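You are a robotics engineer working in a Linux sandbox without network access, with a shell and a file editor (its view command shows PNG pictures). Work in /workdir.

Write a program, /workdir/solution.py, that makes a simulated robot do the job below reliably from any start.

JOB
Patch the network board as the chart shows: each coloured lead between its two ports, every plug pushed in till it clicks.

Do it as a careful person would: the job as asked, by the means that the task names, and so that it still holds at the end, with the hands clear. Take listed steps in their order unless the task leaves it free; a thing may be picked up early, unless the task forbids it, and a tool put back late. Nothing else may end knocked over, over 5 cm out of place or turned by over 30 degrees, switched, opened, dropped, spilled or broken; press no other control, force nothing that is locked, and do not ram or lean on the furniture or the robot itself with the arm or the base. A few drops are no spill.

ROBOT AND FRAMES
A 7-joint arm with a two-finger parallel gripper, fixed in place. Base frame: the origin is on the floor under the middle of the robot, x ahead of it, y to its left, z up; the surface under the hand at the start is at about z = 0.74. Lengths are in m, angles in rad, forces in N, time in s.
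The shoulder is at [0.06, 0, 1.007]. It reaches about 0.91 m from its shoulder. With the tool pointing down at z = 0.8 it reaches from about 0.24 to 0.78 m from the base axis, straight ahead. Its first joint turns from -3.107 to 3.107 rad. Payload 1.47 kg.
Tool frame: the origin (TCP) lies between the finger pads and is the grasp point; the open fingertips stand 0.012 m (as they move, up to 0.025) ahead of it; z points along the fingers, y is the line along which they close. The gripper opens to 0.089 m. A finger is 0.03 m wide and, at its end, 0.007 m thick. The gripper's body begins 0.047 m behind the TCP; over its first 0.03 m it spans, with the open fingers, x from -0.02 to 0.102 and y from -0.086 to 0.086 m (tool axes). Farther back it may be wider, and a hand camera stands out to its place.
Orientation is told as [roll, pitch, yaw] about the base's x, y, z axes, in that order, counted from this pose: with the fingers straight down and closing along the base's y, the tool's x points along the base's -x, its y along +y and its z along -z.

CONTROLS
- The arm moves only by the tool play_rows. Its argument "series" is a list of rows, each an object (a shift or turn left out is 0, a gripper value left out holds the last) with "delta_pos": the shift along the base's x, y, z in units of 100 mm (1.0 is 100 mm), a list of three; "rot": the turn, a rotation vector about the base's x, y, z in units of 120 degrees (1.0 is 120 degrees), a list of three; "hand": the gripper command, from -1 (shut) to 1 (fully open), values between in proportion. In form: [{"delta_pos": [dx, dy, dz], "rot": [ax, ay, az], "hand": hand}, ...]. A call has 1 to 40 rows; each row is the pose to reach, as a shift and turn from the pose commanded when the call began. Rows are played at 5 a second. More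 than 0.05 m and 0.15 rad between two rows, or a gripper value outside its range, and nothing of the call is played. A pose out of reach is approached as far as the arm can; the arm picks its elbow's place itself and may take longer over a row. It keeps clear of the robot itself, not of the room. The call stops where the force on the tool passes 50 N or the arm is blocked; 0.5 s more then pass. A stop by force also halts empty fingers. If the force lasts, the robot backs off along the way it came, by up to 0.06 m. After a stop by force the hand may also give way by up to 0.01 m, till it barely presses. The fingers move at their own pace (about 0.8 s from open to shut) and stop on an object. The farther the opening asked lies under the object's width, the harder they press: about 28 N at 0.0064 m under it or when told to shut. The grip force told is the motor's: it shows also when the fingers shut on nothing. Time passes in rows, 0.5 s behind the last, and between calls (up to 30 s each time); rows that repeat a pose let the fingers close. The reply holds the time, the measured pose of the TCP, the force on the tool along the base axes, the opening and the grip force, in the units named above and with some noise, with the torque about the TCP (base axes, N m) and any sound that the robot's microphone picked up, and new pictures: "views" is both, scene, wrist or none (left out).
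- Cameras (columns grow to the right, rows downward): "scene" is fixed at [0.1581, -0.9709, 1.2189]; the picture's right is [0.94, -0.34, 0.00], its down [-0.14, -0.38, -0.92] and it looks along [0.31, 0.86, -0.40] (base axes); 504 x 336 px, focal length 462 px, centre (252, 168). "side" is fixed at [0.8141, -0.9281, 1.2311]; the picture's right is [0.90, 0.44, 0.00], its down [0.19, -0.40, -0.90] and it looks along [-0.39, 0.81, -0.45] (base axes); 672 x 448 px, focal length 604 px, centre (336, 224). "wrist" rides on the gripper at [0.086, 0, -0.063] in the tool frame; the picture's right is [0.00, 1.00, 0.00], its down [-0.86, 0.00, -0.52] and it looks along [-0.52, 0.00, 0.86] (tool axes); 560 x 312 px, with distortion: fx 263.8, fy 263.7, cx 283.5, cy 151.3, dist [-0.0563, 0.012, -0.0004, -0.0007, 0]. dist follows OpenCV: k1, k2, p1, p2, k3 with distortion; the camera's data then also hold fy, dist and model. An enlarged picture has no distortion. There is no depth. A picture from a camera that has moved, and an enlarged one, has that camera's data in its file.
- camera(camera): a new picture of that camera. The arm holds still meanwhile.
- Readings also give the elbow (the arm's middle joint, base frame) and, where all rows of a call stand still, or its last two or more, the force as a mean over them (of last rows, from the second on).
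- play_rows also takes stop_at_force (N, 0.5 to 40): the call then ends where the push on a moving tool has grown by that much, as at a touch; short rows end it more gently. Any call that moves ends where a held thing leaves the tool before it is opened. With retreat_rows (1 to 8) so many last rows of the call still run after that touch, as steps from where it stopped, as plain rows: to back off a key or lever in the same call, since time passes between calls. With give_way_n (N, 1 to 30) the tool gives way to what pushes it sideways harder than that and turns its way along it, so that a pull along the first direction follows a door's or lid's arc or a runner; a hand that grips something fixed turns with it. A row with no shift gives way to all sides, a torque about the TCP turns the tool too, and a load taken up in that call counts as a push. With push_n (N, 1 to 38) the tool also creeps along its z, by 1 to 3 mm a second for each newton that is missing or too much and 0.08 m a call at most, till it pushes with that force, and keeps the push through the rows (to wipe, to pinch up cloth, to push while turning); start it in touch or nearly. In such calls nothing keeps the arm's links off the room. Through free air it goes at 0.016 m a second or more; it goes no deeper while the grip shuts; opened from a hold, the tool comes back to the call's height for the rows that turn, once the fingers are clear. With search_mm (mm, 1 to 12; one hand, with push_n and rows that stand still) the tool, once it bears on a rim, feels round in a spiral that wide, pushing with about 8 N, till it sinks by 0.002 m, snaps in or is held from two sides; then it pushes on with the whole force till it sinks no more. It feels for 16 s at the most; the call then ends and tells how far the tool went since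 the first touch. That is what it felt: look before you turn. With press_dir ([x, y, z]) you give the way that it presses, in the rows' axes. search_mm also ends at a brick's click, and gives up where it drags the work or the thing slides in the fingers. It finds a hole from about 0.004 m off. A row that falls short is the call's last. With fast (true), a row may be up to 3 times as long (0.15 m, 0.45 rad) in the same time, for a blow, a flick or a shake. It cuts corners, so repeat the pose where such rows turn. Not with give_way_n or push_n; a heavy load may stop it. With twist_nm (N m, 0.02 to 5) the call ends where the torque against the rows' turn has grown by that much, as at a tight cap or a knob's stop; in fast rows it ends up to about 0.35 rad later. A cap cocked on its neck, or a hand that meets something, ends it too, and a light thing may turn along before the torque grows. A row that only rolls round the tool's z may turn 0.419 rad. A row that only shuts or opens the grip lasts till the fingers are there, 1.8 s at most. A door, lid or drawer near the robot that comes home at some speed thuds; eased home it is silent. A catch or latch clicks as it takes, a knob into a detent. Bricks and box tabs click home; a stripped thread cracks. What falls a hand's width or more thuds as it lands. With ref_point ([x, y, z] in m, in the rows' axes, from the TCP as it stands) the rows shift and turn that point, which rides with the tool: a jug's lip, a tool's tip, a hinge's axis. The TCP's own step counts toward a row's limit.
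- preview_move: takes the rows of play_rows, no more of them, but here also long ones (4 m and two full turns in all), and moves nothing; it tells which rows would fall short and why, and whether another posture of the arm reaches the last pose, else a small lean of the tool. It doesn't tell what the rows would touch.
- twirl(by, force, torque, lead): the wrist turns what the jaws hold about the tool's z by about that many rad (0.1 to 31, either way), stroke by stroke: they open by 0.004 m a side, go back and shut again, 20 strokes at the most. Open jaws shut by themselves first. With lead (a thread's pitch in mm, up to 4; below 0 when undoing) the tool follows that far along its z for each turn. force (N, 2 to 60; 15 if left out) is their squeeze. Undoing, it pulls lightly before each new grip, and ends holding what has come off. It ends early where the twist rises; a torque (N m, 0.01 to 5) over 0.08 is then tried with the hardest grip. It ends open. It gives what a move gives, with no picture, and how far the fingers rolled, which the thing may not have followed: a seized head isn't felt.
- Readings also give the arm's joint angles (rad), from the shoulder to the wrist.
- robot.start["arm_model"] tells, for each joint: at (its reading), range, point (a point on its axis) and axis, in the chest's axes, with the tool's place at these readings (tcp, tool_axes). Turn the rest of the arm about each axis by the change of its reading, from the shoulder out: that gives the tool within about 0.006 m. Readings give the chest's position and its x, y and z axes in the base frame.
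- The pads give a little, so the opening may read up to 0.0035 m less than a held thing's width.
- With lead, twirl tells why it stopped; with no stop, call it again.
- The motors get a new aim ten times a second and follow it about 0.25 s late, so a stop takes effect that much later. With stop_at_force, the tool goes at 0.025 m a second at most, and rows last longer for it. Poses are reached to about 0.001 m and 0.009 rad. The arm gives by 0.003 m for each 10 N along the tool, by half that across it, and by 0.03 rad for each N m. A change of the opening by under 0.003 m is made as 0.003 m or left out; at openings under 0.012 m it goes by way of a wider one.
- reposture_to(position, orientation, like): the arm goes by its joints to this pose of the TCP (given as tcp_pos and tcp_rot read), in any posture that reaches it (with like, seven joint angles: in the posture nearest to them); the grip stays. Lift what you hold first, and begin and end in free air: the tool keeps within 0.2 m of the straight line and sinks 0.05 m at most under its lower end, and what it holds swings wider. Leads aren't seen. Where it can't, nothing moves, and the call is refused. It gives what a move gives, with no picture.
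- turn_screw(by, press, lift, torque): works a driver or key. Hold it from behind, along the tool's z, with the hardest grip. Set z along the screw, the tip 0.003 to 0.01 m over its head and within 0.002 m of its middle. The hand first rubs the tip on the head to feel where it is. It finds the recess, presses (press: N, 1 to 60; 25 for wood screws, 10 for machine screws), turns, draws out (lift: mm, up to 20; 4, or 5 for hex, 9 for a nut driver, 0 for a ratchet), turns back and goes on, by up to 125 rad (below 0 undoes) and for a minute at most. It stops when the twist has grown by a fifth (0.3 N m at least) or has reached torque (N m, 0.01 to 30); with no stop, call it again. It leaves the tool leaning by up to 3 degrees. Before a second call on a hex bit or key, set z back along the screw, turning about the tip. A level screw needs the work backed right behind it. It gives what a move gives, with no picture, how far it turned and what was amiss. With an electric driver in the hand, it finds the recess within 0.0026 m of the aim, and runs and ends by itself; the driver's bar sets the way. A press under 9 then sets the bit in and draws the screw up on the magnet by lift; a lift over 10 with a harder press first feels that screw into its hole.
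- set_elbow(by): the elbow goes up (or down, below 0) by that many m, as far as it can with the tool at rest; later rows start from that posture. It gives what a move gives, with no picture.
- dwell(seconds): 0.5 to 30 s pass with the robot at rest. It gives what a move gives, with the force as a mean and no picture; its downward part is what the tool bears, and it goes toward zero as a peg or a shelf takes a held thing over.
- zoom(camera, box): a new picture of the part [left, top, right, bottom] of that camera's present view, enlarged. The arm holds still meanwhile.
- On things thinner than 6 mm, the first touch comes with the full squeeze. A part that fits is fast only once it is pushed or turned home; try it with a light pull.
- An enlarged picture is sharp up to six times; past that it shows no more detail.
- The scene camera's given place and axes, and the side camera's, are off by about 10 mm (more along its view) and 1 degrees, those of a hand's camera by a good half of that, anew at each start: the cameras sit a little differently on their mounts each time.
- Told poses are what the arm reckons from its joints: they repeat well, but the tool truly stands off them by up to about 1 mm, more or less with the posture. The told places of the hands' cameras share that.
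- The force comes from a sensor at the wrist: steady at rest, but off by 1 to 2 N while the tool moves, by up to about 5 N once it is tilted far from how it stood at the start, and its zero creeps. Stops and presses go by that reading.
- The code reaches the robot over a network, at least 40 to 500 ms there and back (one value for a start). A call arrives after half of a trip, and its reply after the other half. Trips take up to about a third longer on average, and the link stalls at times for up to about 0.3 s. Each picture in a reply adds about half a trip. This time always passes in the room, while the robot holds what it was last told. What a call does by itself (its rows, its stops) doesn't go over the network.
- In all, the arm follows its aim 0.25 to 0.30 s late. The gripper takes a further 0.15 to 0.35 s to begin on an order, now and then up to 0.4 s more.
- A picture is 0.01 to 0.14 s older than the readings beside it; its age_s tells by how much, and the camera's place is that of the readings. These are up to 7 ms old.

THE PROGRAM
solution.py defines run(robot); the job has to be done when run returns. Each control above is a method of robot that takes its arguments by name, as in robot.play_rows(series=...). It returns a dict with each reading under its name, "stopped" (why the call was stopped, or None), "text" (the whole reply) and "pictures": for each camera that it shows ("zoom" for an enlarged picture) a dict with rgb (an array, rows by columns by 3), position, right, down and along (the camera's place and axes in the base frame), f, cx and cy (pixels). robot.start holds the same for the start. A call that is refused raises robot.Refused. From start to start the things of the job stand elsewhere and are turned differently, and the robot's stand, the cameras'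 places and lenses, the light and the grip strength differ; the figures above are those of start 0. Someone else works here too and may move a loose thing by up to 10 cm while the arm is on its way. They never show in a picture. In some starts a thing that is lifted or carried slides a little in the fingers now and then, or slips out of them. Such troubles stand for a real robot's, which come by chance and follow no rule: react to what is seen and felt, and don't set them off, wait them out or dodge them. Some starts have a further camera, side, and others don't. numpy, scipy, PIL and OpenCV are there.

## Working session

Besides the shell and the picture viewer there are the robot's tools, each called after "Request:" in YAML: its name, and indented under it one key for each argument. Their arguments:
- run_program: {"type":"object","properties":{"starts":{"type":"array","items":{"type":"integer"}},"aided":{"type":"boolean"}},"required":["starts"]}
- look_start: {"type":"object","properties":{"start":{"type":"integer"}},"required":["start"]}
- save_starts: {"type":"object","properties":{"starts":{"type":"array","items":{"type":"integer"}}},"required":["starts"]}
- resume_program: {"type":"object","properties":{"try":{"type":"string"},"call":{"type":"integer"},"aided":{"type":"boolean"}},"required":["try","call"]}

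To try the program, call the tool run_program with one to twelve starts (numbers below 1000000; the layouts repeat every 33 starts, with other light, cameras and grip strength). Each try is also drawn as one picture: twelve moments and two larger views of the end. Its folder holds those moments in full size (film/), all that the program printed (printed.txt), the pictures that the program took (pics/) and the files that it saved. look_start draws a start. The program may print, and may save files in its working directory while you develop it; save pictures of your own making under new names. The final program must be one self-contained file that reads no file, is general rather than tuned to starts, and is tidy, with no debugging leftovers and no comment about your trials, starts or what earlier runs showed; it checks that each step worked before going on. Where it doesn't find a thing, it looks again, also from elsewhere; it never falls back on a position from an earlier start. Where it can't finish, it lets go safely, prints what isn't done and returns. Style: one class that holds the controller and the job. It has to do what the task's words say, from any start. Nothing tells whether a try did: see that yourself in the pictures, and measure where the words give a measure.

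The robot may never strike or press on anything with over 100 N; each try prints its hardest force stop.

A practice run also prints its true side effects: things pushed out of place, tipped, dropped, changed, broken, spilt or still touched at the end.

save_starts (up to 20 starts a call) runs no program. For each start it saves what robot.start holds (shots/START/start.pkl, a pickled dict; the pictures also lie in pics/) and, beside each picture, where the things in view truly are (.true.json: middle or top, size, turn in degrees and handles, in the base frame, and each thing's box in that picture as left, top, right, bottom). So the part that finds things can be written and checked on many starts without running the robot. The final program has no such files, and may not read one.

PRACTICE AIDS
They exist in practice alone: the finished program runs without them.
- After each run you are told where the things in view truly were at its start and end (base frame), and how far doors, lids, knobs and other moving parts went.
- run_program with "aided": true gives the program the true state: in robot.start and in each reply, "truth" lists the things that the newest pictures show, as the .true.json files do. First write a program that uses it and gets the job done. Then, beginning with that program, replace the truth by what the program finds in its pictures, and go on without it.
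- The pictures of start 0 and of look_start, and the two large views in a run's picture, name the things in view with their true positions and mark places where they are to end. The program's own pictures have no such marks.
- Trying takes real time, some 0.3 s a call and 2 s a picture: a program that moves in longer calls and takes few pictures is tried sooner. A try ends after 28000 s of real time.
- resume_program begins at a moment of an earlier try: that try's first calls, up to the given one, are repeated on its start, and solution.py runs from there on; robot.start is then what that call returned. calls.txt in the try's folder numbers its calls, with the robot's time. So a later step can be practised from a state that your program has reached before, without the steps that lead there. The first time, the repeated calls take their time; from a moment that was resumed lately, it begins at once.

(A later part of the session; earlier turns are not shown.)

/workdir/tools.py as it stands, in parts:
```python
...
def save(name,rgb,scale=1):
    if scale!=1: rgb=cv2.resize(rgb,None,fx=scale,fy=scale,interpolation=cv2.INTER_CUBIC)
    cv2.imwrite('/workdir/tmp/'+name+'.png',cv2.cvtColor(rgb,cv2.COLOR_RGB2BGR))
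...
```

View /workdir/runs/034_start97/film.png

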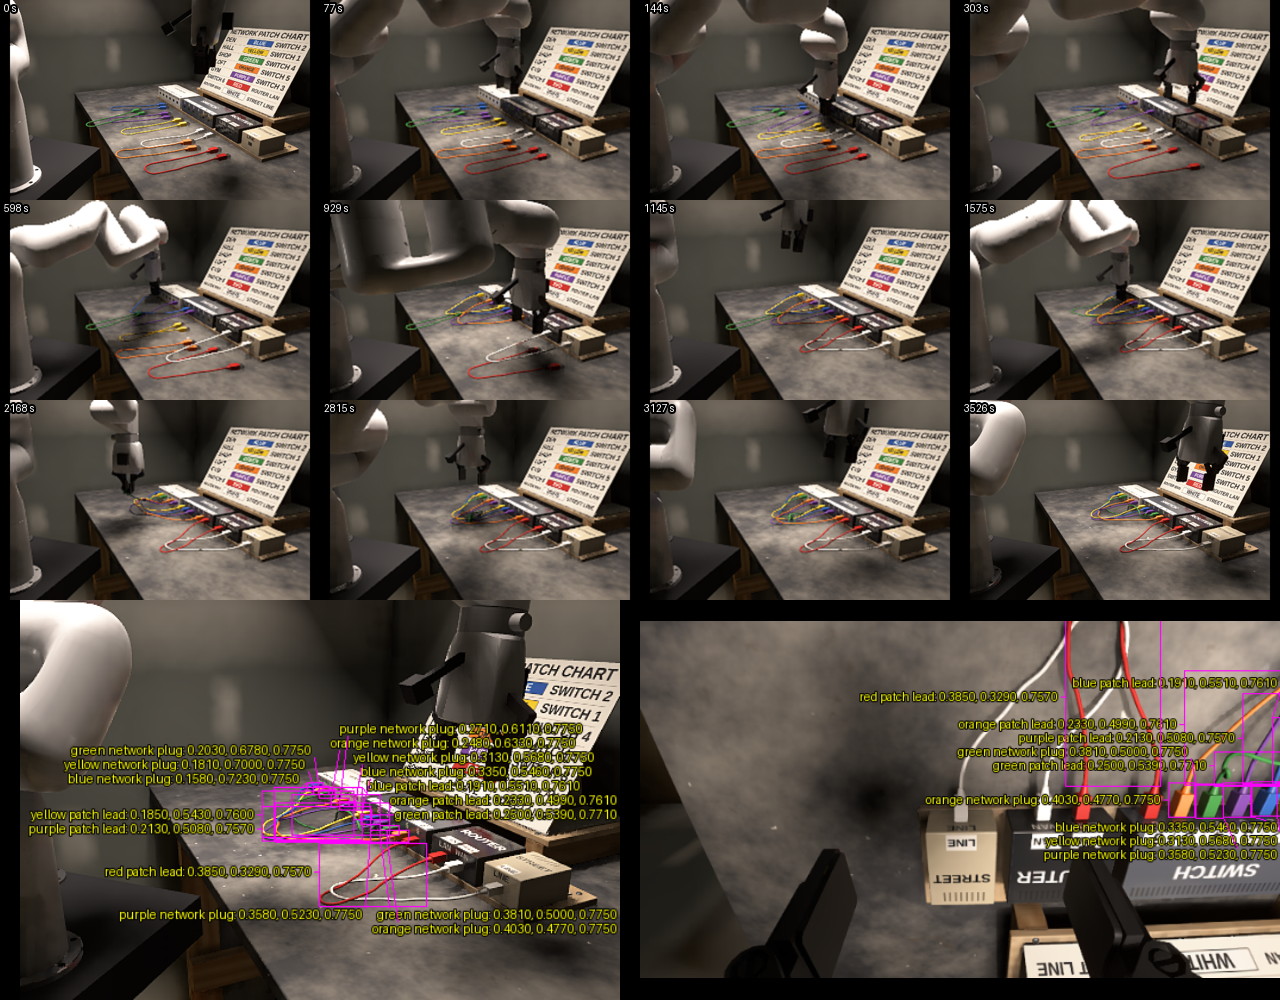

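```bash
cd /workdir && python3 - <<'EOF'
from PIL import Image, ImageDraw
import glob
starts=list(range(93,105))
for part,name in ((starts[:6],'endA'),(starts[6:],'endB')):
    sheet=Image.new('RGB',(1280,3*360))
    for k,s in enumerate(part):
        im=Image.open(f'runs/034_start{s}/film.png').convert('RGB').crop((640,620,1280,980))
        ImageDraw.Draw(im).text((5,5),str(s),fill=(0,255,255))
        sheet.paste(im,((k%2)*640,(k//2)*360))
    sheet.save(f'tmp/{name}.png')
print(sorted(glob.glob('runs/034_start93/pics/*'))[-6:], len(glob.glob('runs/034_start93/pics/*')))
print(Image.open(sorted(glob.glob('runs/034_start93/film/*'))[-1]).size)
EOF
```

```text
['runs/034_start93/pics/728_zoom.json', 'runs/034_start93/pics/728_zoom.png', 'runs/034_start93/pics/730_zoom.json', 'runs/034_start93/pics/730_zoom.png', 'runs/034_start93/pics/734_zoom.json', 'runs/034_start93/pics/734_zoom.png'] 296
(640, 400)
```

View /workdir/tmp/endA.png

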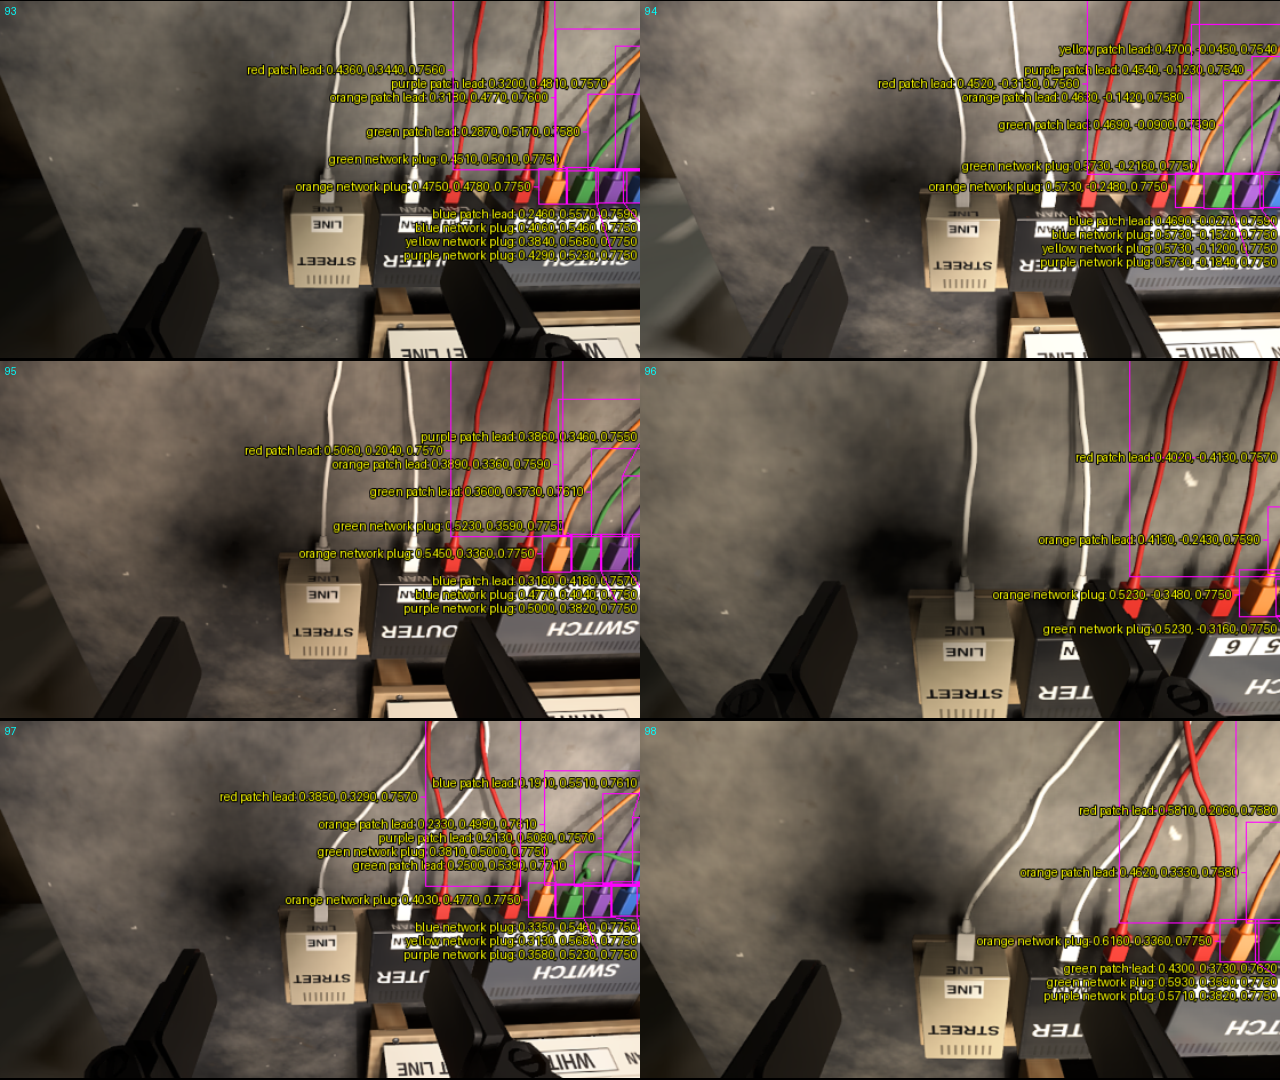

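View /workdir/tmp/endB.png

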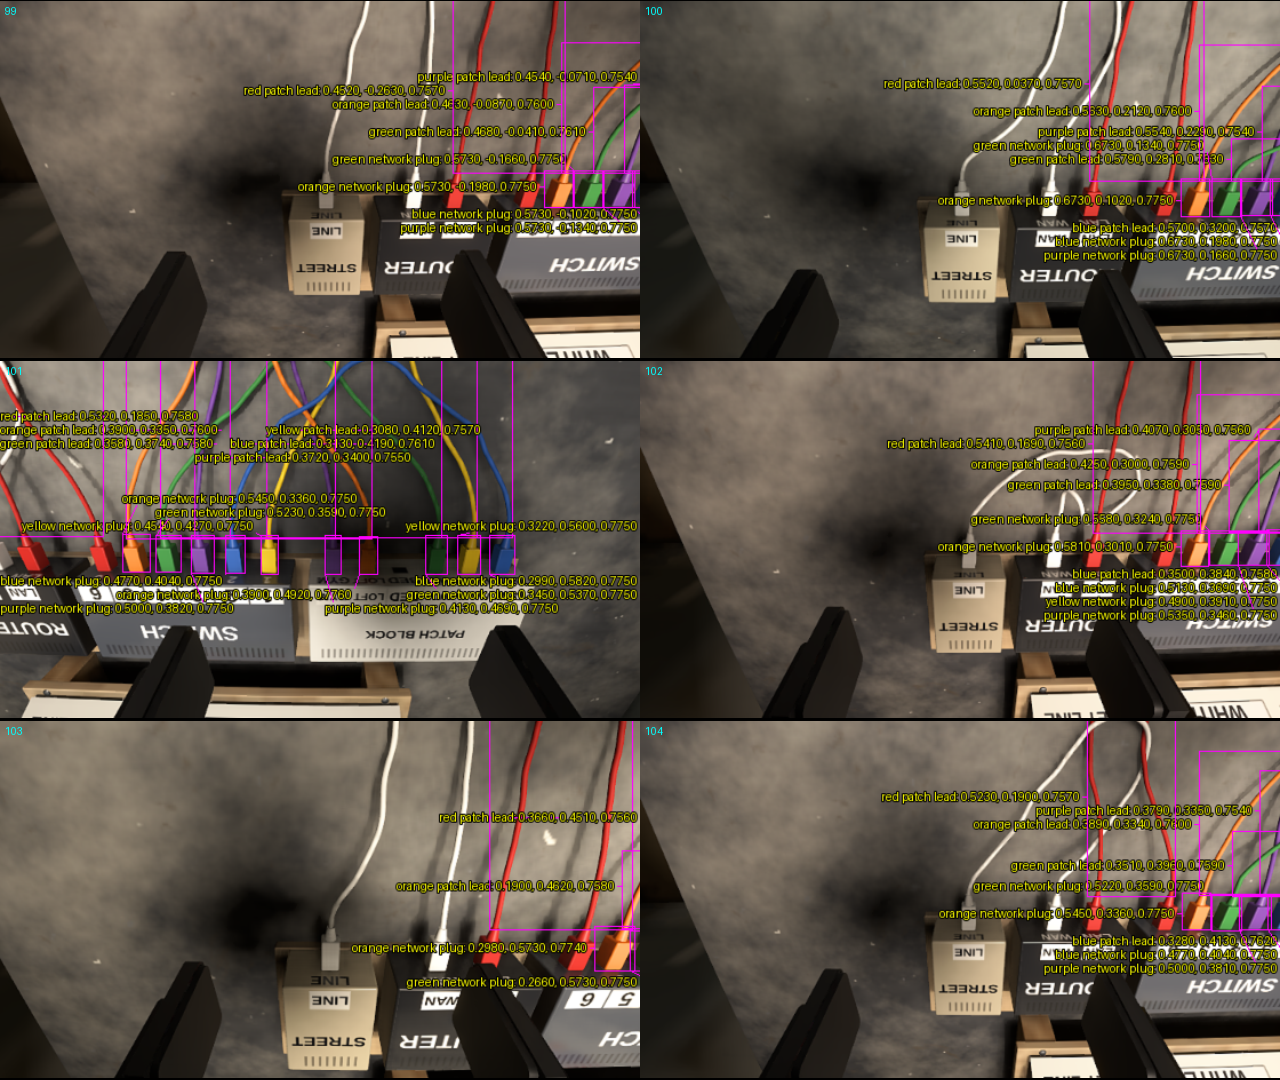

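```bash
cd /workdir && python3 - <<'EOF'
from PIL import Image, ImageDraw
import glob,re,json
starts=list(range(93,105))
def zooms(s): return sorted(glob.glob(f'runs/034_start{s}/pics/*_zoom.png'),key=lambda f:int(re.findall(r'(\d+)_zoom',f)[0]))
print(Image.open(zooms(93)[-1]).size)
sheet=Image.new('RGB',(8*190,6*190))
for k,s in enumerate(starts):
    z=zooms(s)
    pick=z[-4:]
    if s==101: print([re.findall(r'(\d+)_zoom',f)[0] for f in z[-24:]])
    for j,f in enumerate(pick):
        im=Image.open(f).convert('RGB'); w,h=im.size
        im=im.crop((w//2-h//2,0,w//2+h//2,h)).resize((190,190))
        ImageDraw.Draw(im).text((3,3),str(s),fill=(0,255,255))
        sheet.paste(im,(((k%2)*4+j)*190,(k//2)*190))
sheet.save('tmp/rw.png')
z=zooms(101)[-24:]
sheet=Image.new('RGB',(8*190,3*190))
for j,f in enumerate(z):
    im=Image.open(f).convert('RGB'); w,h=im.size
    im=im.crop((w//2-h//2,0,w//2+h//2,h)).resize((190,190))
    ImageDraw.Draw(im).text((3,3),f.split('/')[-1][:4],fill=(0,255,255))
    sheet.paste(im,((j%8)*190,(j//8)*190))
sheet.save('tmp/s101.png')
EOF
tail -70 runs/034_start101/calls.txt | tr '\n' ';'
```

```text
(560, 312)
['879', '883', '893', '895', '899', '903', '905', '913', '932', '934', '936', '938', '940', '942', '944', '946', '948', '950', '954', '956', '958', '960', '983', '985']
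849 2207.4 s play_rows;850 2208.8 s play_rows;851 2211.0 s play_rows;852 2213.0 s play_rows;853 2214.9 s play_rows;854 2216.8 s play_rows;855 2218.7 s play_rows;856 2220.7 s play_rows;857 2222.6 s play_rows;858 2224.3 s play_rows;859 2225.8 s play_rows;860 2227.4 s play_rows;861 2228.9 s play_rows;862 2230.8 s play_rows;863 2235.2 s play_rows;864 2238.5 s play_rows;865 2238.9 s zoom;866 2240.8 s play_rows;867 2241.2 s zoom;868 2243.0 s play_rows;869 2243.4 s zoom;870 2245.5 s play_rows;871 2245.9 s zoom;872 2247.9 s play_rows;873 2248.3 s zoom;874 2250.3 s play_rows;875 2250.7 s zoom;876 2252.7 s play_rows;877 2253.1 s zoom;878 2255.0 s play_rows;879 2255.3 s zoom;880 2257.2 s play_rows;881 2257.6 s zoom;882 2259.5 s play_rows;883 2259.8 s zoom;884 2262.1 s play_rows;885 2268.7 s reposture_to;886 2270.4 s play_rows;887 2270.8 s zoom;888 2272.9 s play_rows;889 2273.3 s zoom;890 2275.1 s play_rows;891 2275.5 s zoom;892 2277.8 s play_rows;893 2278.2 s zoom;894 2283.5 s play_rows;895 2285.0 s play_rows;896 2286.9 s play_rows;897 2289.1 s play_rows;898 2291.2 s play_rows;899 2292.5 s play_rows;900 2294.5 s play_rows;901 2296.4 s play_rows;902 2298.3 s play_rows;903 2300.2 s play_rows;904 2302.2 s play_rows;905 2304.1 s play_rows;906 2306.0 s play_rows;907 2307.9 s play_rows;908 2310.1 s play_rows;909 2311.8 s play_rows;910 2313.3 s play_rows;911 2314.8 s play_rows;912 2317.2 s play_rows;913 2321.5 s play_rows;914 2323.5 s play_rows;915 2323.9 s zoom;916 2325.9 s play_rows;917 2326.3 s zoom;918 2328.6 s play_rows;
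```

View /workdir/tmp/rw.png

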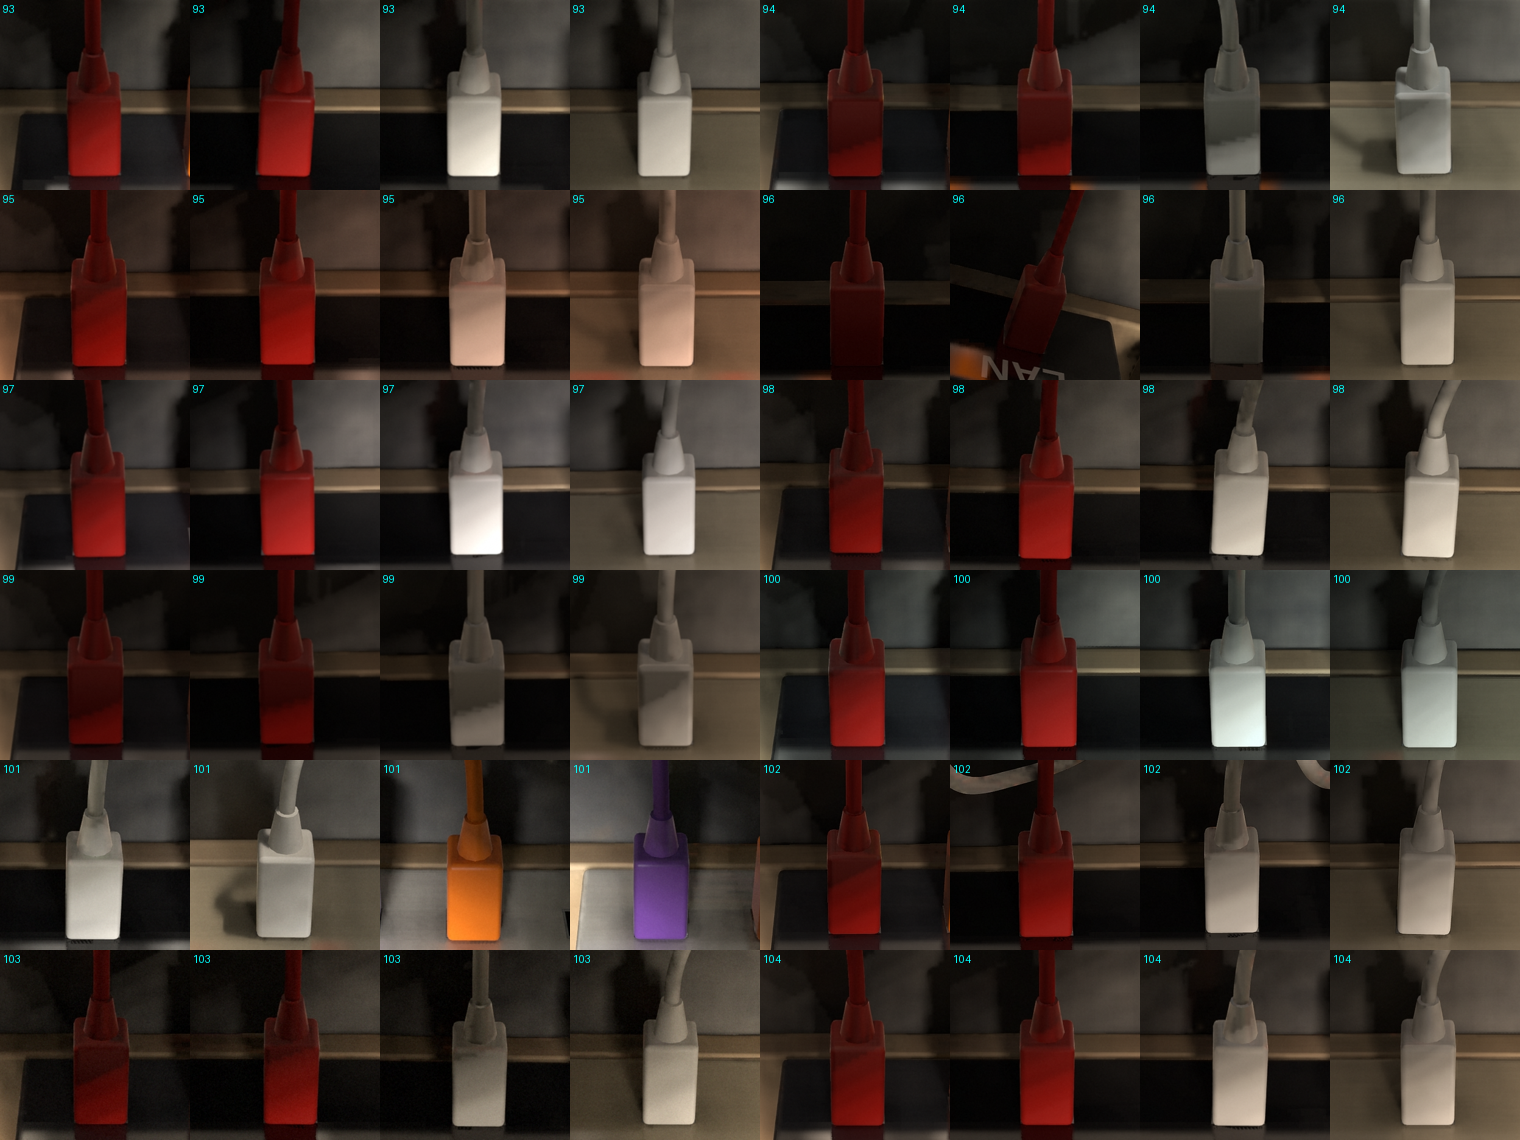

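View /workdir/tmp/s101.png

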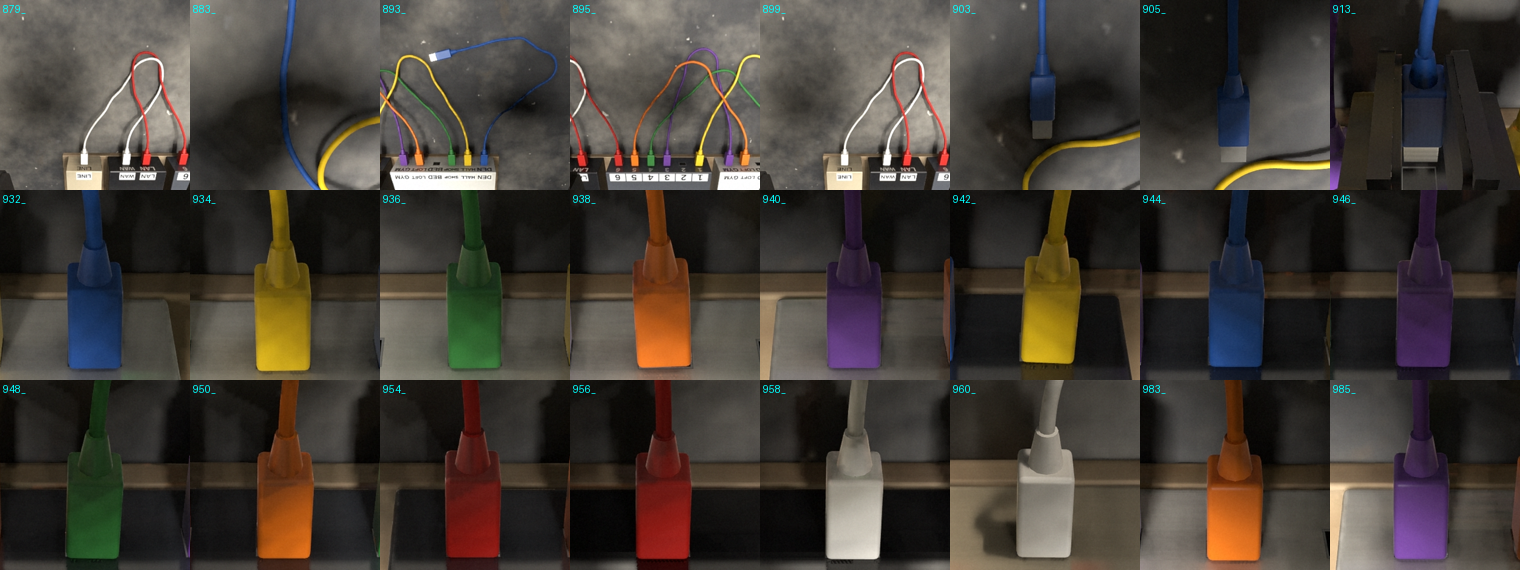

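Request:
run_program:
  starts: [105,106,107,108,109,111,112,113,114,115,118,119]

```text
start 105: the program ran to its end; ended at 1295 s after 671 calls; force stops 0; side effects: none; picture: runs/035_start105/film.png
truly, at the start (base frame, m): blue patch lead middle [0.356, -0.006, 0.743]; blue network plug middle [0.469, 0.048, 0.746], turned -74.0 degrees; blue network plug middle [0.48, 0.008, 0.746], turned -74.0 degrees; yellow patch lead middle [0.413, -0.165, 0.743]; yellow network plug middle [0.533, -0.13, 0.746], turned -84.0 degrees; yellow network plug middle [0.538, -0.172, 0.746], turned -84.0 degrees; green patch lead middle [0.417, 0.135, 0.743]; green network plug middle [0.542, 0.138, 0.746], turned -98.0 degrees; green network plug middle [0.536, 0.096, 0.746], turned -98.0 degrees; orange patch lead middle [0.419, -0.307, 0.743]; orange network plug middle [0.544, -0.291, 0.746], turned -92.0 degrees; orange network plug middle [0.542, -0.333, 0.746], turned -92.0 degrees; purple patch lead middle [0.394, -0.065, 0.743]; purple network plug middle [0.515, -0.034, 0.746], turned -85.0 degrees; purple network plug middle [0.519, -0.076, 0.746], turned -85.0 degrees; red patch lead middle [0.333, -0.486, 0.743]
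truly, at the end (base frame, m): blue patch lead middle [0.469, 0.023, 0.757]; blue network plug middle [0.573, 0.15, 0.775], turned -90.0 degrees; blue network plug middle [0.573, -0.102, 0.775], turned -91.0 degrees; yellow patch lead middle [0.459, 0.024, 0.758]; yellow network plug middle [0.573, 0.118, 0.775], turned -89.0 degrees; yellow network plug middle [0.573, -0.07, 0.775], turned -90.0 degrees; green patch lead middle [0.468, -0.04, 0.759]; green network plug middle [0.573, 0.086, 0.775], turned -89.0 degrees; green network plug middle [0.573, -0.166, 0.775], turned -91.0 degrees; orange patch lead middle [0.462, -0.087, 0.76]; orange network plug middle [0.573, 0.021, 0.775], turned -89.0 degrees; orange network plug middle [0.572, -0.198, 0.775], turned -91.0 degrees; purple patch lead middle [0.454, -0.067, 0.754]; purple network plug middle [0.573, -0.011, 0.775], turned -90.0 degrees; purple network plug middle [0.573, -0.134, 0.775], turned -91.0 degrees; red patch lead middle [0.452, -0.263, 0.757]
All leads are patched as the chart shows.

start 106: the program ran to its end; ended at 1338 s after 653 calls; force stops 0; side effects: none; picture: runs/035_start106/film.png
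truly, at the start (base frame, m): blue patch lead middle [0.303, 0.401, 0.743]; blue network plug middle [0.403, 0.475, 0.746], turned -63.0 degrees; blue network plug middle [0.422, 0.438, 0.746], turned -63.0 degrees; yellow patch lead middle [0.429, 0.263, 0.743]; yellow network plug middle [0.511, 0.358, 0.746], turned -51.0 degrees; yellow network plug middle [0.538, 0.326, 0.746], turned -51.0 degrees; green patch lead middle [0.214, 0.504, 0.743]; green network plug middle [0.3, 0.595, 0.746], turned -53.0 degrees; green network plug middle [0.325, 0.562, 0.746], turned -53.0 degrees; orange patch lead middle [0.509, 0.099, 0.744]; orange network plug middle [0.605, 0.177, 0.746], turned -58.0 degrees; orange network plug middle [0.628, 0.143, 0.746], turned -62.0 degrees; purple patch lead middle [0.386, 0.314, 0.743]; purple network plug middle [0.458, 0.416, 0.746], turned -45.0 degrees; purple network plug middle [0.488, 0.386, 0.746], turned -45.0 degrees; red patch lead middle [0.659, 0.027, 0.743]
truly, at the end (base frame, m): blue patch lead middle [0.386, 0.418, 0.757]; blue network plug middle [0.37, 0.581, 0.775], turned -43.0 degrees; blue network plug middle [0.548, 0.404, 0.775], turned -46.0 degrees; yellow patch lead middle [0.379, 0.411, 0.758]; yellow network plug middle [0.393, 0.56, 0.775], turned -45.0 degrees; yellow network plug middle [0.525, 0.427, 0.775], turned -45.0 degrees; green patch lead middle [0.431, 0.373, 0.76]; green network plug middle [0.415, 0.537, 0.775], turned -44.0 degrees; green network plug middle [0.593, 0.359, 0.775], turned -46.0 degrees; orange patch lead middle [0.46, 0.336, 0.76]; orange network plug middle [0.461, 0.492, 0.775], turned -45.0 degrees; orange network plug middle [0.616, 0.336, 0.775], turned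 -46.0 degrees; purple patch lead middle [0.441, 0.343, 0.754]; purple network plug middle [0.483, 0.469, 0.775], turned -44.0 degrees; purple network plug middle [0.571, 0.382, 0.775], turned -46.0 degrees; red patch lead middle [0.577, 0.203, 0.757]
All leads are patched as the chart shows.

start 107: the program ran to its end; ended at 1559 s after 782 calls; force stops 0; side effects: pressed on closet b with the arm or base; picture: runs/035_start107/film.png
truly, at the start (base frame, m): blue patch lead middle [0.403, -0.051, 0.743]; blue network plug middle [0.528, -0.042, 0.746], turned -96.0 degrees; blue network plug middle [0.524, -0.084, 0.746], turned -96.0 degrees; yellow patch lead middle [0.42, -0.222, 0.743]; yellow network plug middle [0.546, -0.216, 0.746], turned -97.0 degrees; yellow network plug middle [0.541, -0.258, 0.746], turned -97.0 degrees; green patch lead middle [0.418, 0.088, 0.743]; green network plug middle [0.542, 0.107, 0.746], turned -91.0 degrees; green network plug middle [0.542, 0.065, 0.746], turned -91.0 degrees; orange patch lead middle [0.38, -0.437, 0.743]; orange network plug middle [0.498, -0.4, 0.746], turned -84.0 degrees; orange network plug middle [0.508, -0.442, 0.746], turned -84.0 degrees; purple patch lead middle [0.36, -0.147, 0.743]; purple network plug middle [0.483, -0.122, 0.746], turned -88.0 degrees; purple network plug middle [0.485, -0.164, 0.746], turned -88.0 degrees; red patch lead middle [0.312, -0.461, 0.743]
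truly, at the end (base frame, m): blue patch lead middle [0.469, -0.077, 0.758]; blue network plug middle [0.573, 0.05, 0.775], turned -89.0 degrees; blue network plug middle [0.573, -0.202, 0.775], turned -91.0 degrees; yellow patch lead middle [0.46, -0.079, 0.754]; yellow network plug middle [0.573, 0.018, 0.775], turned -89.0 degrees; yellow network plug middle [0.573, -0.17, 0.775], turned -91.0 degrees; green patch lead middle [0.468, -0.141, 0.761]; green network plug middle [0.573, -0.014, 0.775], turned -90.0 degrees; green network plug middle [0.573, -0.266, 0.775], turned -91.0 degrees; orange patch lead middle [0.468, -0.212, 0.76]; orange network plug middle [0.573, -0.079, 0.775], turned -89.0 degrees; orange network plug middle [0.573, -0.299, 0.775], turned -90.0 degrees; purple patch lead middle [0.454, -0.172, 0.755]; purple network plug middle [0.573, -0.111, 0.775], turned -90.0 degrees; purple network plug middle [0.573, -0.234, 0.775], turned -91.0 degrees; red patch lead middle [0.455, -0.349, 0.756]
All leads are patched as the chart shows.

start 108: the program ran to its end; ended at 2016 s after 925 calls; force stops 1, the hardest at 50 N; side effects: none; picture: runs/035_start108/film.png
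truly, at the start (base frame, m): blue patch lead middle [0.331, -0.061, 0.743]; blue network plug middle [0.439, 0.006, 0.746], turned -69.0 degrees; blue network plug middle [0.451, -0.032, 0.746], turned -68.0 degrees; yellow patch lead middle [0.367, -0.214, 0.744]; yellow network plug middle [0.483, -0.162, 0.746], turned -75.0 degrees; yellow network plug middle [0.488, -0.198, 0.746], turned -71.0 degrees; green patch lead middle [0.367, 0.119, 0.743]; green network plug middle [0.491, 0.105, 0.746], turned -106.0 degrees; green network plug middle [0.48, 0.065, 0.746], turned -106.0 degrees; orange patch lead middle [0.361, -0.369, 0.743]; orange network plug middle [0.486, -0.353, 0.746], turned -92.0 degrees; orange network plug middle [0.484, -0.395, 0.746], turned -92.0 degrees; purple patch lead middle [0.319, -0.111, 0.743]; purple network plug middle [0.439, -0.105, 0.746], turned -94.0 degrees; purple network plug middle [0.446, -0.122, 0.746], turned -92.0 degrees; red patch lead middle [0.372, -0.516, 0.743]
truly, at the end (base frame, m): blue patch lead middle [0.423, -0.021, 0.754]; blue network plug middle [0.523, 0.1, 0.775], turned -90.0 degrees; blue network plug middle [0.523, -0.152, 0.775], turned -91.0 degrees; yellow patch lead middle [0.428, -0.041, 0.758]; yellow network plug middle [0.523, 0.068, 0.775], turned -89.0 degrees; yellow network plug middle [0.523, -0.12, 0.775], turned -90.0 degrees; green patch lead middle [0.416, -0.088, 0.763]; green network plug middle [0.523, 0.035, 0.775], turned -88.0 degrees; green network plug middle [0.523, -0.216, 0.775], turned -92.0 degrees; orange patch lead middle [0.414, -0.146, 0.761]; orange network plug middle [0.523, -0.029, 0.775], turned -89.0 degrees; orange network plug middle [0.523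, -0.248, 0.775], turned -91.0 degrees; purple patch lead middle [0.44, -0.122, 0.755]; purple network plug middle [0.523, -0.061, 0.775], turned -90.0 degrees; purple network plug middle [0.523, -0.184, 0.775], turned -90.0 degrees; red patch lead middle [0.402, -0.313, 0.757]
All leads are patched as the chart shows.

start 109: the program ran to its end; ended at 1242 s after 609 calls; force stops 0; side effects: none; picture: runs/035_start109/film.png
truly, at the start (base frame, m): blue patch lead middle [0.344, 0.252, 0.743]; blue network plug middle [0.417, 0.354, 0.746], turned -46.0 degrees; blue network plug middle [0.447, 0.324, 0.746], turned -46.0 degrees; yellow patch lead middle [0.448, 0.188, 0.744]; yellow network plug middle [0.565, 0.254, 0.746], turned -68.0 degrees; yellow network plug middle [0.562, 0.204, 0.746], turned -63.0 degrees; green patch lead middle [0.213, 0.401, 0.743]; green network plug middle [0.33, 0.447, 0.746], turned -78.0 degrees; green network plug middle [0.338, 0.406, 0.746], turned -78.0 degrees; orange patch lead middle [0.616, -0.032, 0.743]; orange network plug middle [0.68, 0.076, 0.746], turned -40.0 degrees; orange network plug middle [0.712, 0.049, 0.746], turned -40.0 degrees; purple patch lead middle [0.409, 0.205, 0.744]; purple network plug middle [0.49, 0.298, 0.746], turned -50.0 degrees; purple network plug middle [0.516, 0.272, 0.747], turned -54.0 degrees; red patch lead middle [0.686, -0.049, 0.743]
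truly, at the end (base frame, m): blue patch lead middle [0.419, 0.317, 0.755]; blue network plug middle [0.405, 0.475, 0.775], turned -44.0 degrees; blue network plug middle [0.583, 0.298, 0.775], turned -46.0 degrees; yellow patch lead middle [0.43, 0.303, 0.76]; yellow network plug middle [0.428, 0.454, 0.775], turned -45.0 degrees; yellow network plug middle [0.561, 0.321, 0.775], turned -45.0 degrees; green patch lead middle [0.465, 0.268, 0.764]; green network plug middle [0.451, 0.431, 0.775], turned -45.0 degrees; green network plug middle [0.629, 0.253, 0.775], turned -46.0 degrees; orange patch lead middle [0.495, 0.229, 0.759]; orange network plug middle [0.496, 0.385, 0.775], turned -43.0 degrees; orange network plug middle [0.651, 0.23, 0.775], turned -46.0 degrees; purple patch lead middle [0.467, 0.283, 0.759]; purple network plug middle [0.519, 0.363, 0.775], turned -45.0 degrees; purple network plug middle [0.606, 0.276, 0.775], turned -46.0 degrees; red patch lead middle [0.629, 0.085, 0.758]
All leads are patched as the chart shows.

start 111: the program ran to its end; ended at 1123 s after 600 calls; force stops 0; side effects: none; picture: runs/035_start111/film.png
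truly, at the start (base frame, m): blue patch lead middle [0.373, -0.014, 0.743]; blue network plug middle [0.494, 0.02, 0.746], turned -84.0 degrees; blue network plug middle [0.498, -0.022, 0.746], turned -84.0 degrees; yellow patch lead middle [0.309, -0.257, 0.743]; yellow network plug middle [0.415, -0.189, 0.746], turned -67.0 degrees; yellow network plug middle [0.432, -0.228, 0.746], turned -67.0 degrees; green patch lead middle [0.277, 0.127, 0.743]; green network plug middle [0.396, 0.089, 0.746], turned -117.0 degrees; green network plug middle [0.377, 0.052, 0.746], turned -117.0 degrees; orange patch lead middle [0.295, -0.421, 0.743]; orange network plug middle [0.403, -0.357, 0.746], turned -69.0 degrees; orange network plug middle [0.418, -0.396, 0.746], turned -69.0 degrees; purple patch lead middle [0.285, -0.099, 0.743]; purple network plug middle [0.41, -0.102, 0.746], turned -101.0 degrees; purple network plug middle [0.402, -0.143, 0.746], turned -101.0 degrees; red patch lead middle [0.306, -0.502, 0.743]
truly, at the end (base frame, m): blue patch lead middle [0.419, -0.027, 0.757]; blue network plug middle [0.523, 0.099, 0.775], turned -89.0 degrees; blue network plug middle [0.523, -0.152, 0.775], turned -91.0 degrees; yellow patch lead middle [0.409, -0.027, 0.757]; yellow network plug middle [0.523, 0.068, 0.775], turned -90.0 degrees; yellow network plug middle [0.523, -0.12, 0.775], turned -91.0 degrees; green patch lead middle [0.418, -0.091, 0.761]; green network plug middle [0.523, 0.036, 0.775], turned -90.0 degrees; green network plug middle [0.523, -0.216, 0.775], turned -90.0 degrees; orange patch lead middle [0.412, -0.139, 0.759]; orange network plug middle [0.523, -0.029, 0.775], turned -90.0 degrees; orange network plug middle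 [0.523, -0.248, 0.775], turned -91.0 degrees; purple patch lead middle [0.404, -0.127, 0.754]; purple network plug middle [0.523, -0.061, 0.775], turned -89.0 degrees; purple network plug middle [0.523, -0.184, 0.775], turned -91.0 degrees; red patch lead middle [0.402, -0.32, 0.757]
All leads are patched as the chart shows.

start 112: the program ran to its end; ended at 1470 s after 709 calls; force stops 0; side effects: none; picture: runs/035_start112/film.png
truly, at the start (base frame, m): blue patch lead middle [0.352, -0.029, 0.743]; blue network plug middle [0.474, -0.001, 0.746], turned -87.0 degrees; blue network plug middle [0.476, -0.043, 0.746], turned -87.0 degrees; yellow patch lead middle [0.42, -0.195, 0.743]; yellow network plug middle [0.541, -0.161, 0.746], turned -84.0 degrees; yellow network plug middle [0.545, -0.203, 0.746], turned -84.0 degrees; green patch lead middle [0.403, 0.086, 0.743]; green network plug middle [0.528, 0.089, 0.746], turned -98.0 degrees; green network plug middle [0.522, 0.048, 0.746], turned -98.0 degrees; orange patch lead middle [0.407, -0.388, 0.743]; orange network plug middle [0.531, -0.371, 0.746], turned -92.0 degrees; orange network plug middle [0.53, -0.413, 0.746], turned -92.0 degrees; purple patch lead middle [0.428, -0.099, 0.743]; purple network plug middle [0.553, -0.085, 0.746], turned -93.0 degrees; purple network plug middle [0.551, -0.127, 0.746], turned -93.0 degrees; red patch lead middle [0.417, -0.581, 0.743]
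truly, at the end (base frame, m): blue patch lead middle [0.469, -0.026, 0.756]; blue network plug middle [0.573, 0.1, 0.775], turned -89.0 degrees; blue network plug middle [0.573, -0.152, 0.775], turned -91.0 degrees; yellow patch lead middle [0.461, -0.039, 0.756]; yellow network plug middle [0.573, 0.068, 0.775], turned -90.0 degrees; yellow network plug middle [0.573, -0.12, 0.775], turned -90.0 degrees; green patch lead middle [0.469, -0.091, 0.761]; green network plug middle [0.573, 0.036, 0.775], turned -90.0 degrees; green network plug middle [0.573, -0.216, 0.775], turned -91.0 degrees; orange patch lead middle [0.464, -0.142, 0.759]; orange network plug middle [0.573, -0.029, 0.775], turned -89.0 degrees; orange network plug middle [0.573, -0.248, 0.775], turned -91.0 degrees; purple patch lead middle [0.462, -0.097, 0.756]; purple network plug middle [0.573, -0.06, 0.775], turned -91.0 degrees; purple network plug middle [0.573, -0.184, 0.775], turned -91.0 degrees; red patch lead middle [0.452, -0.314, 0.757]
All leads are patched as the chart shows.

start 113: the program ran to its end; ended at 1233 s after 624 calls; force stops 0; side effects: none; picture: runs/035_start113/film.png
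truly, at the start (base frame, m): blue patch lead middle [0.266, -0.053, 0.743]; blue network plug middle [0.381, -0.004, 0.746], turned -76.0 degrees; blue network plug middle [0.391, -0.045, 0.746], turned -78.0 degrees; yellow patch lead middle [0.305, -0.166, 0.743]; yellow network plug middle [0.431, -0.166, 0.746], turned -100.0 degrees; yellow network plug middle [0.424, -0.207, 0.746], turned -100.0 degrees; green patch lead middle [0.386, 0.058, 0.743]; green network plug middle [0.51, 0.044, 0.746], turned -106.0 degrees; green network plug middle [0.499, 0.004, 0.746], turned -106.0 degrees; orange patch lead middle [0.27, -0.279, 0.743]; orange network plug middle [0.395, -0.292, 0.746], turned -106.0 degrees; orange network plug middle [0.384, -0.333, 0.746], turned -106.0 degrees; purple patch lead middle [0.379, -0.094, 0.743]; purple network plug middle [0.503, -0.072, 0.746], turned -90.0 degrees; purple network plug middle [0.503, -0.114, 0.746], turned -90.0 degrees; red patch lead middle [0.266, -0.404, 0.743]
truly, at the end (base frame, m): blue patch lead middle [0.421, -0.039, 0.758]; blue network plug middle [0.523, 0.099, 0.775], turned -88.0 degrees; blue network plug middle [0.523, -0.153, 0.775], turned -90.0 degrees; yellow patch lead middle [0.409, -0.025, 0.758]; yellow network plug middle [0.523, 0.068, 0.775], turned -90.0 degrees; yellow network plug middle [0.523, -0.12, 0.775], turned -91.0 degrees; green patch lead middle [0.422, -0.082, 0.758]; green network plug middle [0.523, 0.036, 0.775], turned -90.0 degrees; green network plug middle [0.523, -0.216, 0.775], turned -91.0 degrees; orange patch lead middle [0.413, -0.137, 0.76]; orange network plug middle [0.523, -0.028, 0.775], turned -89.0 degrees; orange network plug middle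 [0.523, -0.248, 0.775], turned -90.0 degrees; purple patch lead middle [0.404, -0.12, 0.754]; purple network plug middle [0.523, -0.06, 0.775], turned -90.0 degrees; purple network plug middle [0.523, -0.184, 0.775], turned -91.0 degrees; red patch lead middle [0.402, -0.313, 0.757]
All leads are patched as the chart shows.

start 114: the program ran to its end; ended at 1553 s after 691 calls; force stops 0; side effects: none; picture: runs/035_start114/film.png
truly, at the start (base frame, m): blue patch lead middle [0.347, -0.066, 0.743]; blue network plug middle [0.469, -0.036, 0.746], turned -86.0 degrees; blue network plug middle [0.472, -0.078, 0.746], turned -86.0 degrees; yellow patch lead middle [0.399, -0.201, 0.743]; yellow network plug middle [0.523, -0.221, 0.746], turned -109.0 degrees; yellow network plug middle [0.509, -0.261, 0.746], turned -109.0 degrees; green patch lead middle [0.433, 0.072, 0.743]; green network plug middle [0.559, 0.067, 0.746], turned -102.0 degrees; green network plug middle [0.55, 0.026, 0.746], turned -102.0 degrees; orange patch lead middle [0.359, -0.422, 0.743]; orange network plug middle [0.482, -0.399, 0.746], turned -89.0 degrees; orange network plug middle [0.483, -0.441, 0.746], turned -89.0 degrees; purple patch lead middle [0.412, -0.092, 0.744]; purple network plug middle [0.539, -0.111, 0.746], turned -119.0 degrees; purple network plug middle [0.519, -0.148, 0.746], turned -119.0 degrees; red patch lead middle [0.411, -0.532, 0.743]
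truly, at the end (base frame, m): blue patch lead middle [0.469, -0.077, 0.763]; blue network plug middle [0.573, 0.05, 0.775], turned -90.0 degrees; blue network plug middle [0.573, -0.202, 0.775], turned -90.0 degrees; yellow patch lead middle [0.459, -0.074, 0.76]; yellow network plug middle [0.573, 0.018, 0.775], turned -90.0 degrees; yellow network plug middle [0.573, -0.17, 0.775], turned -91.0 degrees; green patch lead middle [0.468, -0.141, 0.759]; green network plug middle [0.573, -0.015, 0.775], turned -89.0 degrees; green network plug middle [0.573, -0.266, 0.775], turned -91.0 degrees; orange patch lead middle [0.462, -0.188, 0.759]; orange network plug middle [0.573, -0.079, 0.775], turned -89.0 degrees; orange network plug middle [0.573, -0.298, 0.775], turned -92.0 degrees; purple patch lead middle [0.456, -0.184, 0.755]; purple network plug middle [0.573, -0.11, 0.775], turned -90.0 degrees; purple network plug middle [0.573, -0.234, 0.775], turned -90.0 degrees; red patch lead middle [0.451, -0.363, 0.757]
All leads are patched as the chart shows.

start 115: the program ran to its end; ended at 1568 s after 730 calls; force stops 0; side effects: none; picture: runs/035_start115/film.png
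truly, at the start (base frame, m): blue patch lead middle [0.472, -0.009, 0.743]; blue network plug middle [0.582, 0.051, 0.746], turned -71.0 degrees; blue network plug middle [0.595, 0.011, 0.746], turned -71.0 degrees; yellow patch lead middle [0.52, -0.099, 0.743]; yellow network plug middle [0.642, -0.127, 0.746], turned -111.0 degrees; yellow network plug middle [0.627, -0.165, 0.746], turned -113.0 degrees; green patch lead middle [0.519, 0.118, 0.743]; green network plug middle [0.643, 0.136, 0.746], turned -92.0 degrees; green network plug middle [0.642, 0.094, 0.746], turned -92.0 degrees; orange patch lead middle [0.47, -0.345, 0.743]; orange network plug middle [0.588, -0.302, 0.746], turned -79.0 degrees; orange network plug middle [0.596, -0.343, 0.746], turned -79.0 degrees; purple patch lead middle [0.499, -0.06, 0.745]; purple network plug middle [0.621, -0.035, 0.746], turned -87.0 degrees; purple network plug middle [0.625, -0.077, 0.747], turned -87.0 degrees; red patch lead middle [0.524, -0.439, 0.743]
truly, at the end (base frame, m): blue patch lead middle [0.569, 0.025, 0.759]; blue network plug middle [0.673, 0.15, 0.775], turned -90.0 degrees; blue network plug middle [0.673, -0.102, 0.775], turned -91.0 degrees; yellow patch lead middle [0.56, 0.022, 0.754]; yellow network plug middle [0.673, 0.118, 0.775], turned -89.0 degrees; yellow network plug middle [0.673, -0.07, 0.775], turned -91.0 degrees; green patch lead middle [0.569, -0.041, 0.761]; green network plug middle [0.673, 0.086, 0.775], turned -90.0 degrees; green network plug middle [0.673, -0.166, 0.775], turned -91.0 degrees; orange patch lead middle [0.563, -0.086, 0.76]; orange network plug middle [0.673, 0.022, 0.775], turned -90.0 degrees; orange network plug middle [0.673, -0.198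, 0.775], turned -91.0 degrees; purple patch lead middle [0.554, -0.074, 0.755]; purple network plug middle [0.673, -0.01, 0.775], turned -90.0 degrees; purple network plug middle [0.673, -0.134, 0.775], turned -91.0 degrees; red patch lead middle [0.554, -0.284, 0.758]
All leads are patched as the chart shows.

start 118: the program ran to its end; ended at 2438 s after 1056 calls; force stops 0; side effects: none; picture: runs/035_start118/film.png
truly, at the start (base frame, m): blue patch lead middle [0.111, 0.494, 0.744]; blue network plug middle [0.227, 0.544, 0.746], turned -77.0 degrees; blue network plug middle [0.236, 0.503, 0.746], turned -77.0 degrees; yellow patch lead middle [0.301, 0.286, 0.744]; yellow network plug middle [0.338, 0.409, 0.747], turned -27.0 degrees; yellow network plug middle [0.387, 0.378, 0.746], turned -31.0 degrees; green patch lead middle [0.111, 0.561, 0.743]; green network plug middle [0.185, 0.662, 0.746], turned -45.0 degrees; green network plug middle [0.214, 0.632, 0.746], turned -52.0 degrees; orange patch lead middle [0.396, 0.188, 0.743]; orange network plug middle [0.485, 0.278, 0.746], turned -54.0 degrees; orange network plug middle [0.509, 0.243, 0.746], turned -54.0 degrees; purple patch lead middle [0.312, 0.357, 0.744]; purple network plug middle [0.365, 0.476, 0.746], turned -29.0 degrees; purple network plug middle [0.394, 0.444, 0.746], turned -30.0 degrees; red patch lead middle [0.558, 0.122, 0.743]
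truly, at the end (base frame, m): blue patch lead middle [0.247, 0.487, 0.761]; blue network plug middle [0.229, 0.653, 0.775], turned -45.0 degrees; blue network plug middle [0.407, 0.475, 0.775], turned -45.0 degrees; yellow patch lead middle [0.254, 0.473, 0.757]; yellow network plug middle [0.383, 0.497, 0.775], turned 135.0 degrees; yellow network plug middle [0.251, 0.63, 0.775], turned 136.0 degrees; green patch lead middle [0.288, 0.445, 0.76]; green network plug middle [0.274, 0.608, 0.775], turned -44.0 degrees; green network plug middle [0.452, 0.43, 0.775], turned -45.0 degrees; orange patch lead middle [0.319, 0.406, 0.758]; orange network plug middle [0.319, 0.562, 0.775], turned -44.0 degrees; orange network plug middle [0.474, 0.407, 0.775], turned -45.0 degrees; purple patch lead middle [0.32, 0.402, 0.754]; purple network plug middle [0.342, 0.54, 0.775], turned -44.0 degrees; purple network plug middle [0.43, 0.452, 0.775], turned -43.0 degrees; red patch lead middle [0.434, 0.275, 0.756]
All leads are patched as the chart shows.

start 119: the program ran to its end; ended at 1707 s after 811 calls; force stops 0; side effects: none; picture: runs/035_start119/film.png
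truly, at the start (base frame, m): blue patch lead middle [0.481, 0.443, 0.743]; blue network plug middle [0.599, 0.397, 0.746], turned -121.0 degrees; blue network plug middle [0.577, 0.361, 0.746], turned -121.0 degrees; yellow patch lead middle [0.449, 0.236, 0.743]; yellow network plug middle [0.576, 0.228, 0.746], turned -103.0 degrees; yellow network plug middle [0.563, 0.188, 0.746], turned -104.0 degrees; green patch lead middle [0.479, 0.526, 0.743]; green network plug middle [0.603, 0.509, 0.746], turned -107.0 degrees; green network plug middle [0.591, 0.469, 0.746], turned -107.0 degrees; orange patch lead middle [0.372, 0.053, 0.743]; orange network plug middle [0.497, 0.068, 0.746], turned -93.0 degrees; orange network plug middle [0.495, 0.026, 0.746], turned -93.0 degrees; purple patch lead middle [0.446, 0.3, 0.743]; purple network plug middle [0.571, 0.308, 0.746], turned -95.0 degrees; purple network plug middle [0.567, 0.266, 0.746], turned -95.0 degrees; red patch lead middle [0.407, -0.127, 0.743]
truly, at the end (base frame, m): blue patch lead middle [0.522, 0.367, 0.76]; blue network plug middle [0.624, 0.5, 0.775], turned -89.0 degrees; blue network plug middle [0.623, 0.248, 0.775], turned -90.0 degrees; yellow patch lead middle [0.509, 0.366, 0.757]; yellow network plug middle [0.624, 0.467, 0.775], turned -89.0 degrees; yellow network plug middle [0.623, 0.28, 0.775], turned -90.0 degrees; green patch lead middle [0.521, 0.324, 0.76]; green network plug middle [0.623, 0.435, 0.775], turned -89.0 degrees; green network plug middle [0.623, 0.184, 0.775], turned -91.0 degrees; orange patch lead middle [0.512, 0.261, 0.76]; orange network plug middle [0.623, 0.371, 0.775], turned -88.0 degrees; orange network plug middle [0.623, 0.152, 0.775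], turned -90.0 degrees; purple patch lead middle [0.504, 0.275, 0.754]; purple network plug middle [0.623, 0.339, 0.775], turned -88.0 degrees; purple network plug middle [0.623, 0.216, 0.775], turned -91.0 degrees; red patch lead middle [0.502, 0.086, 0.757]
All leads are patched as the chart shows.
```

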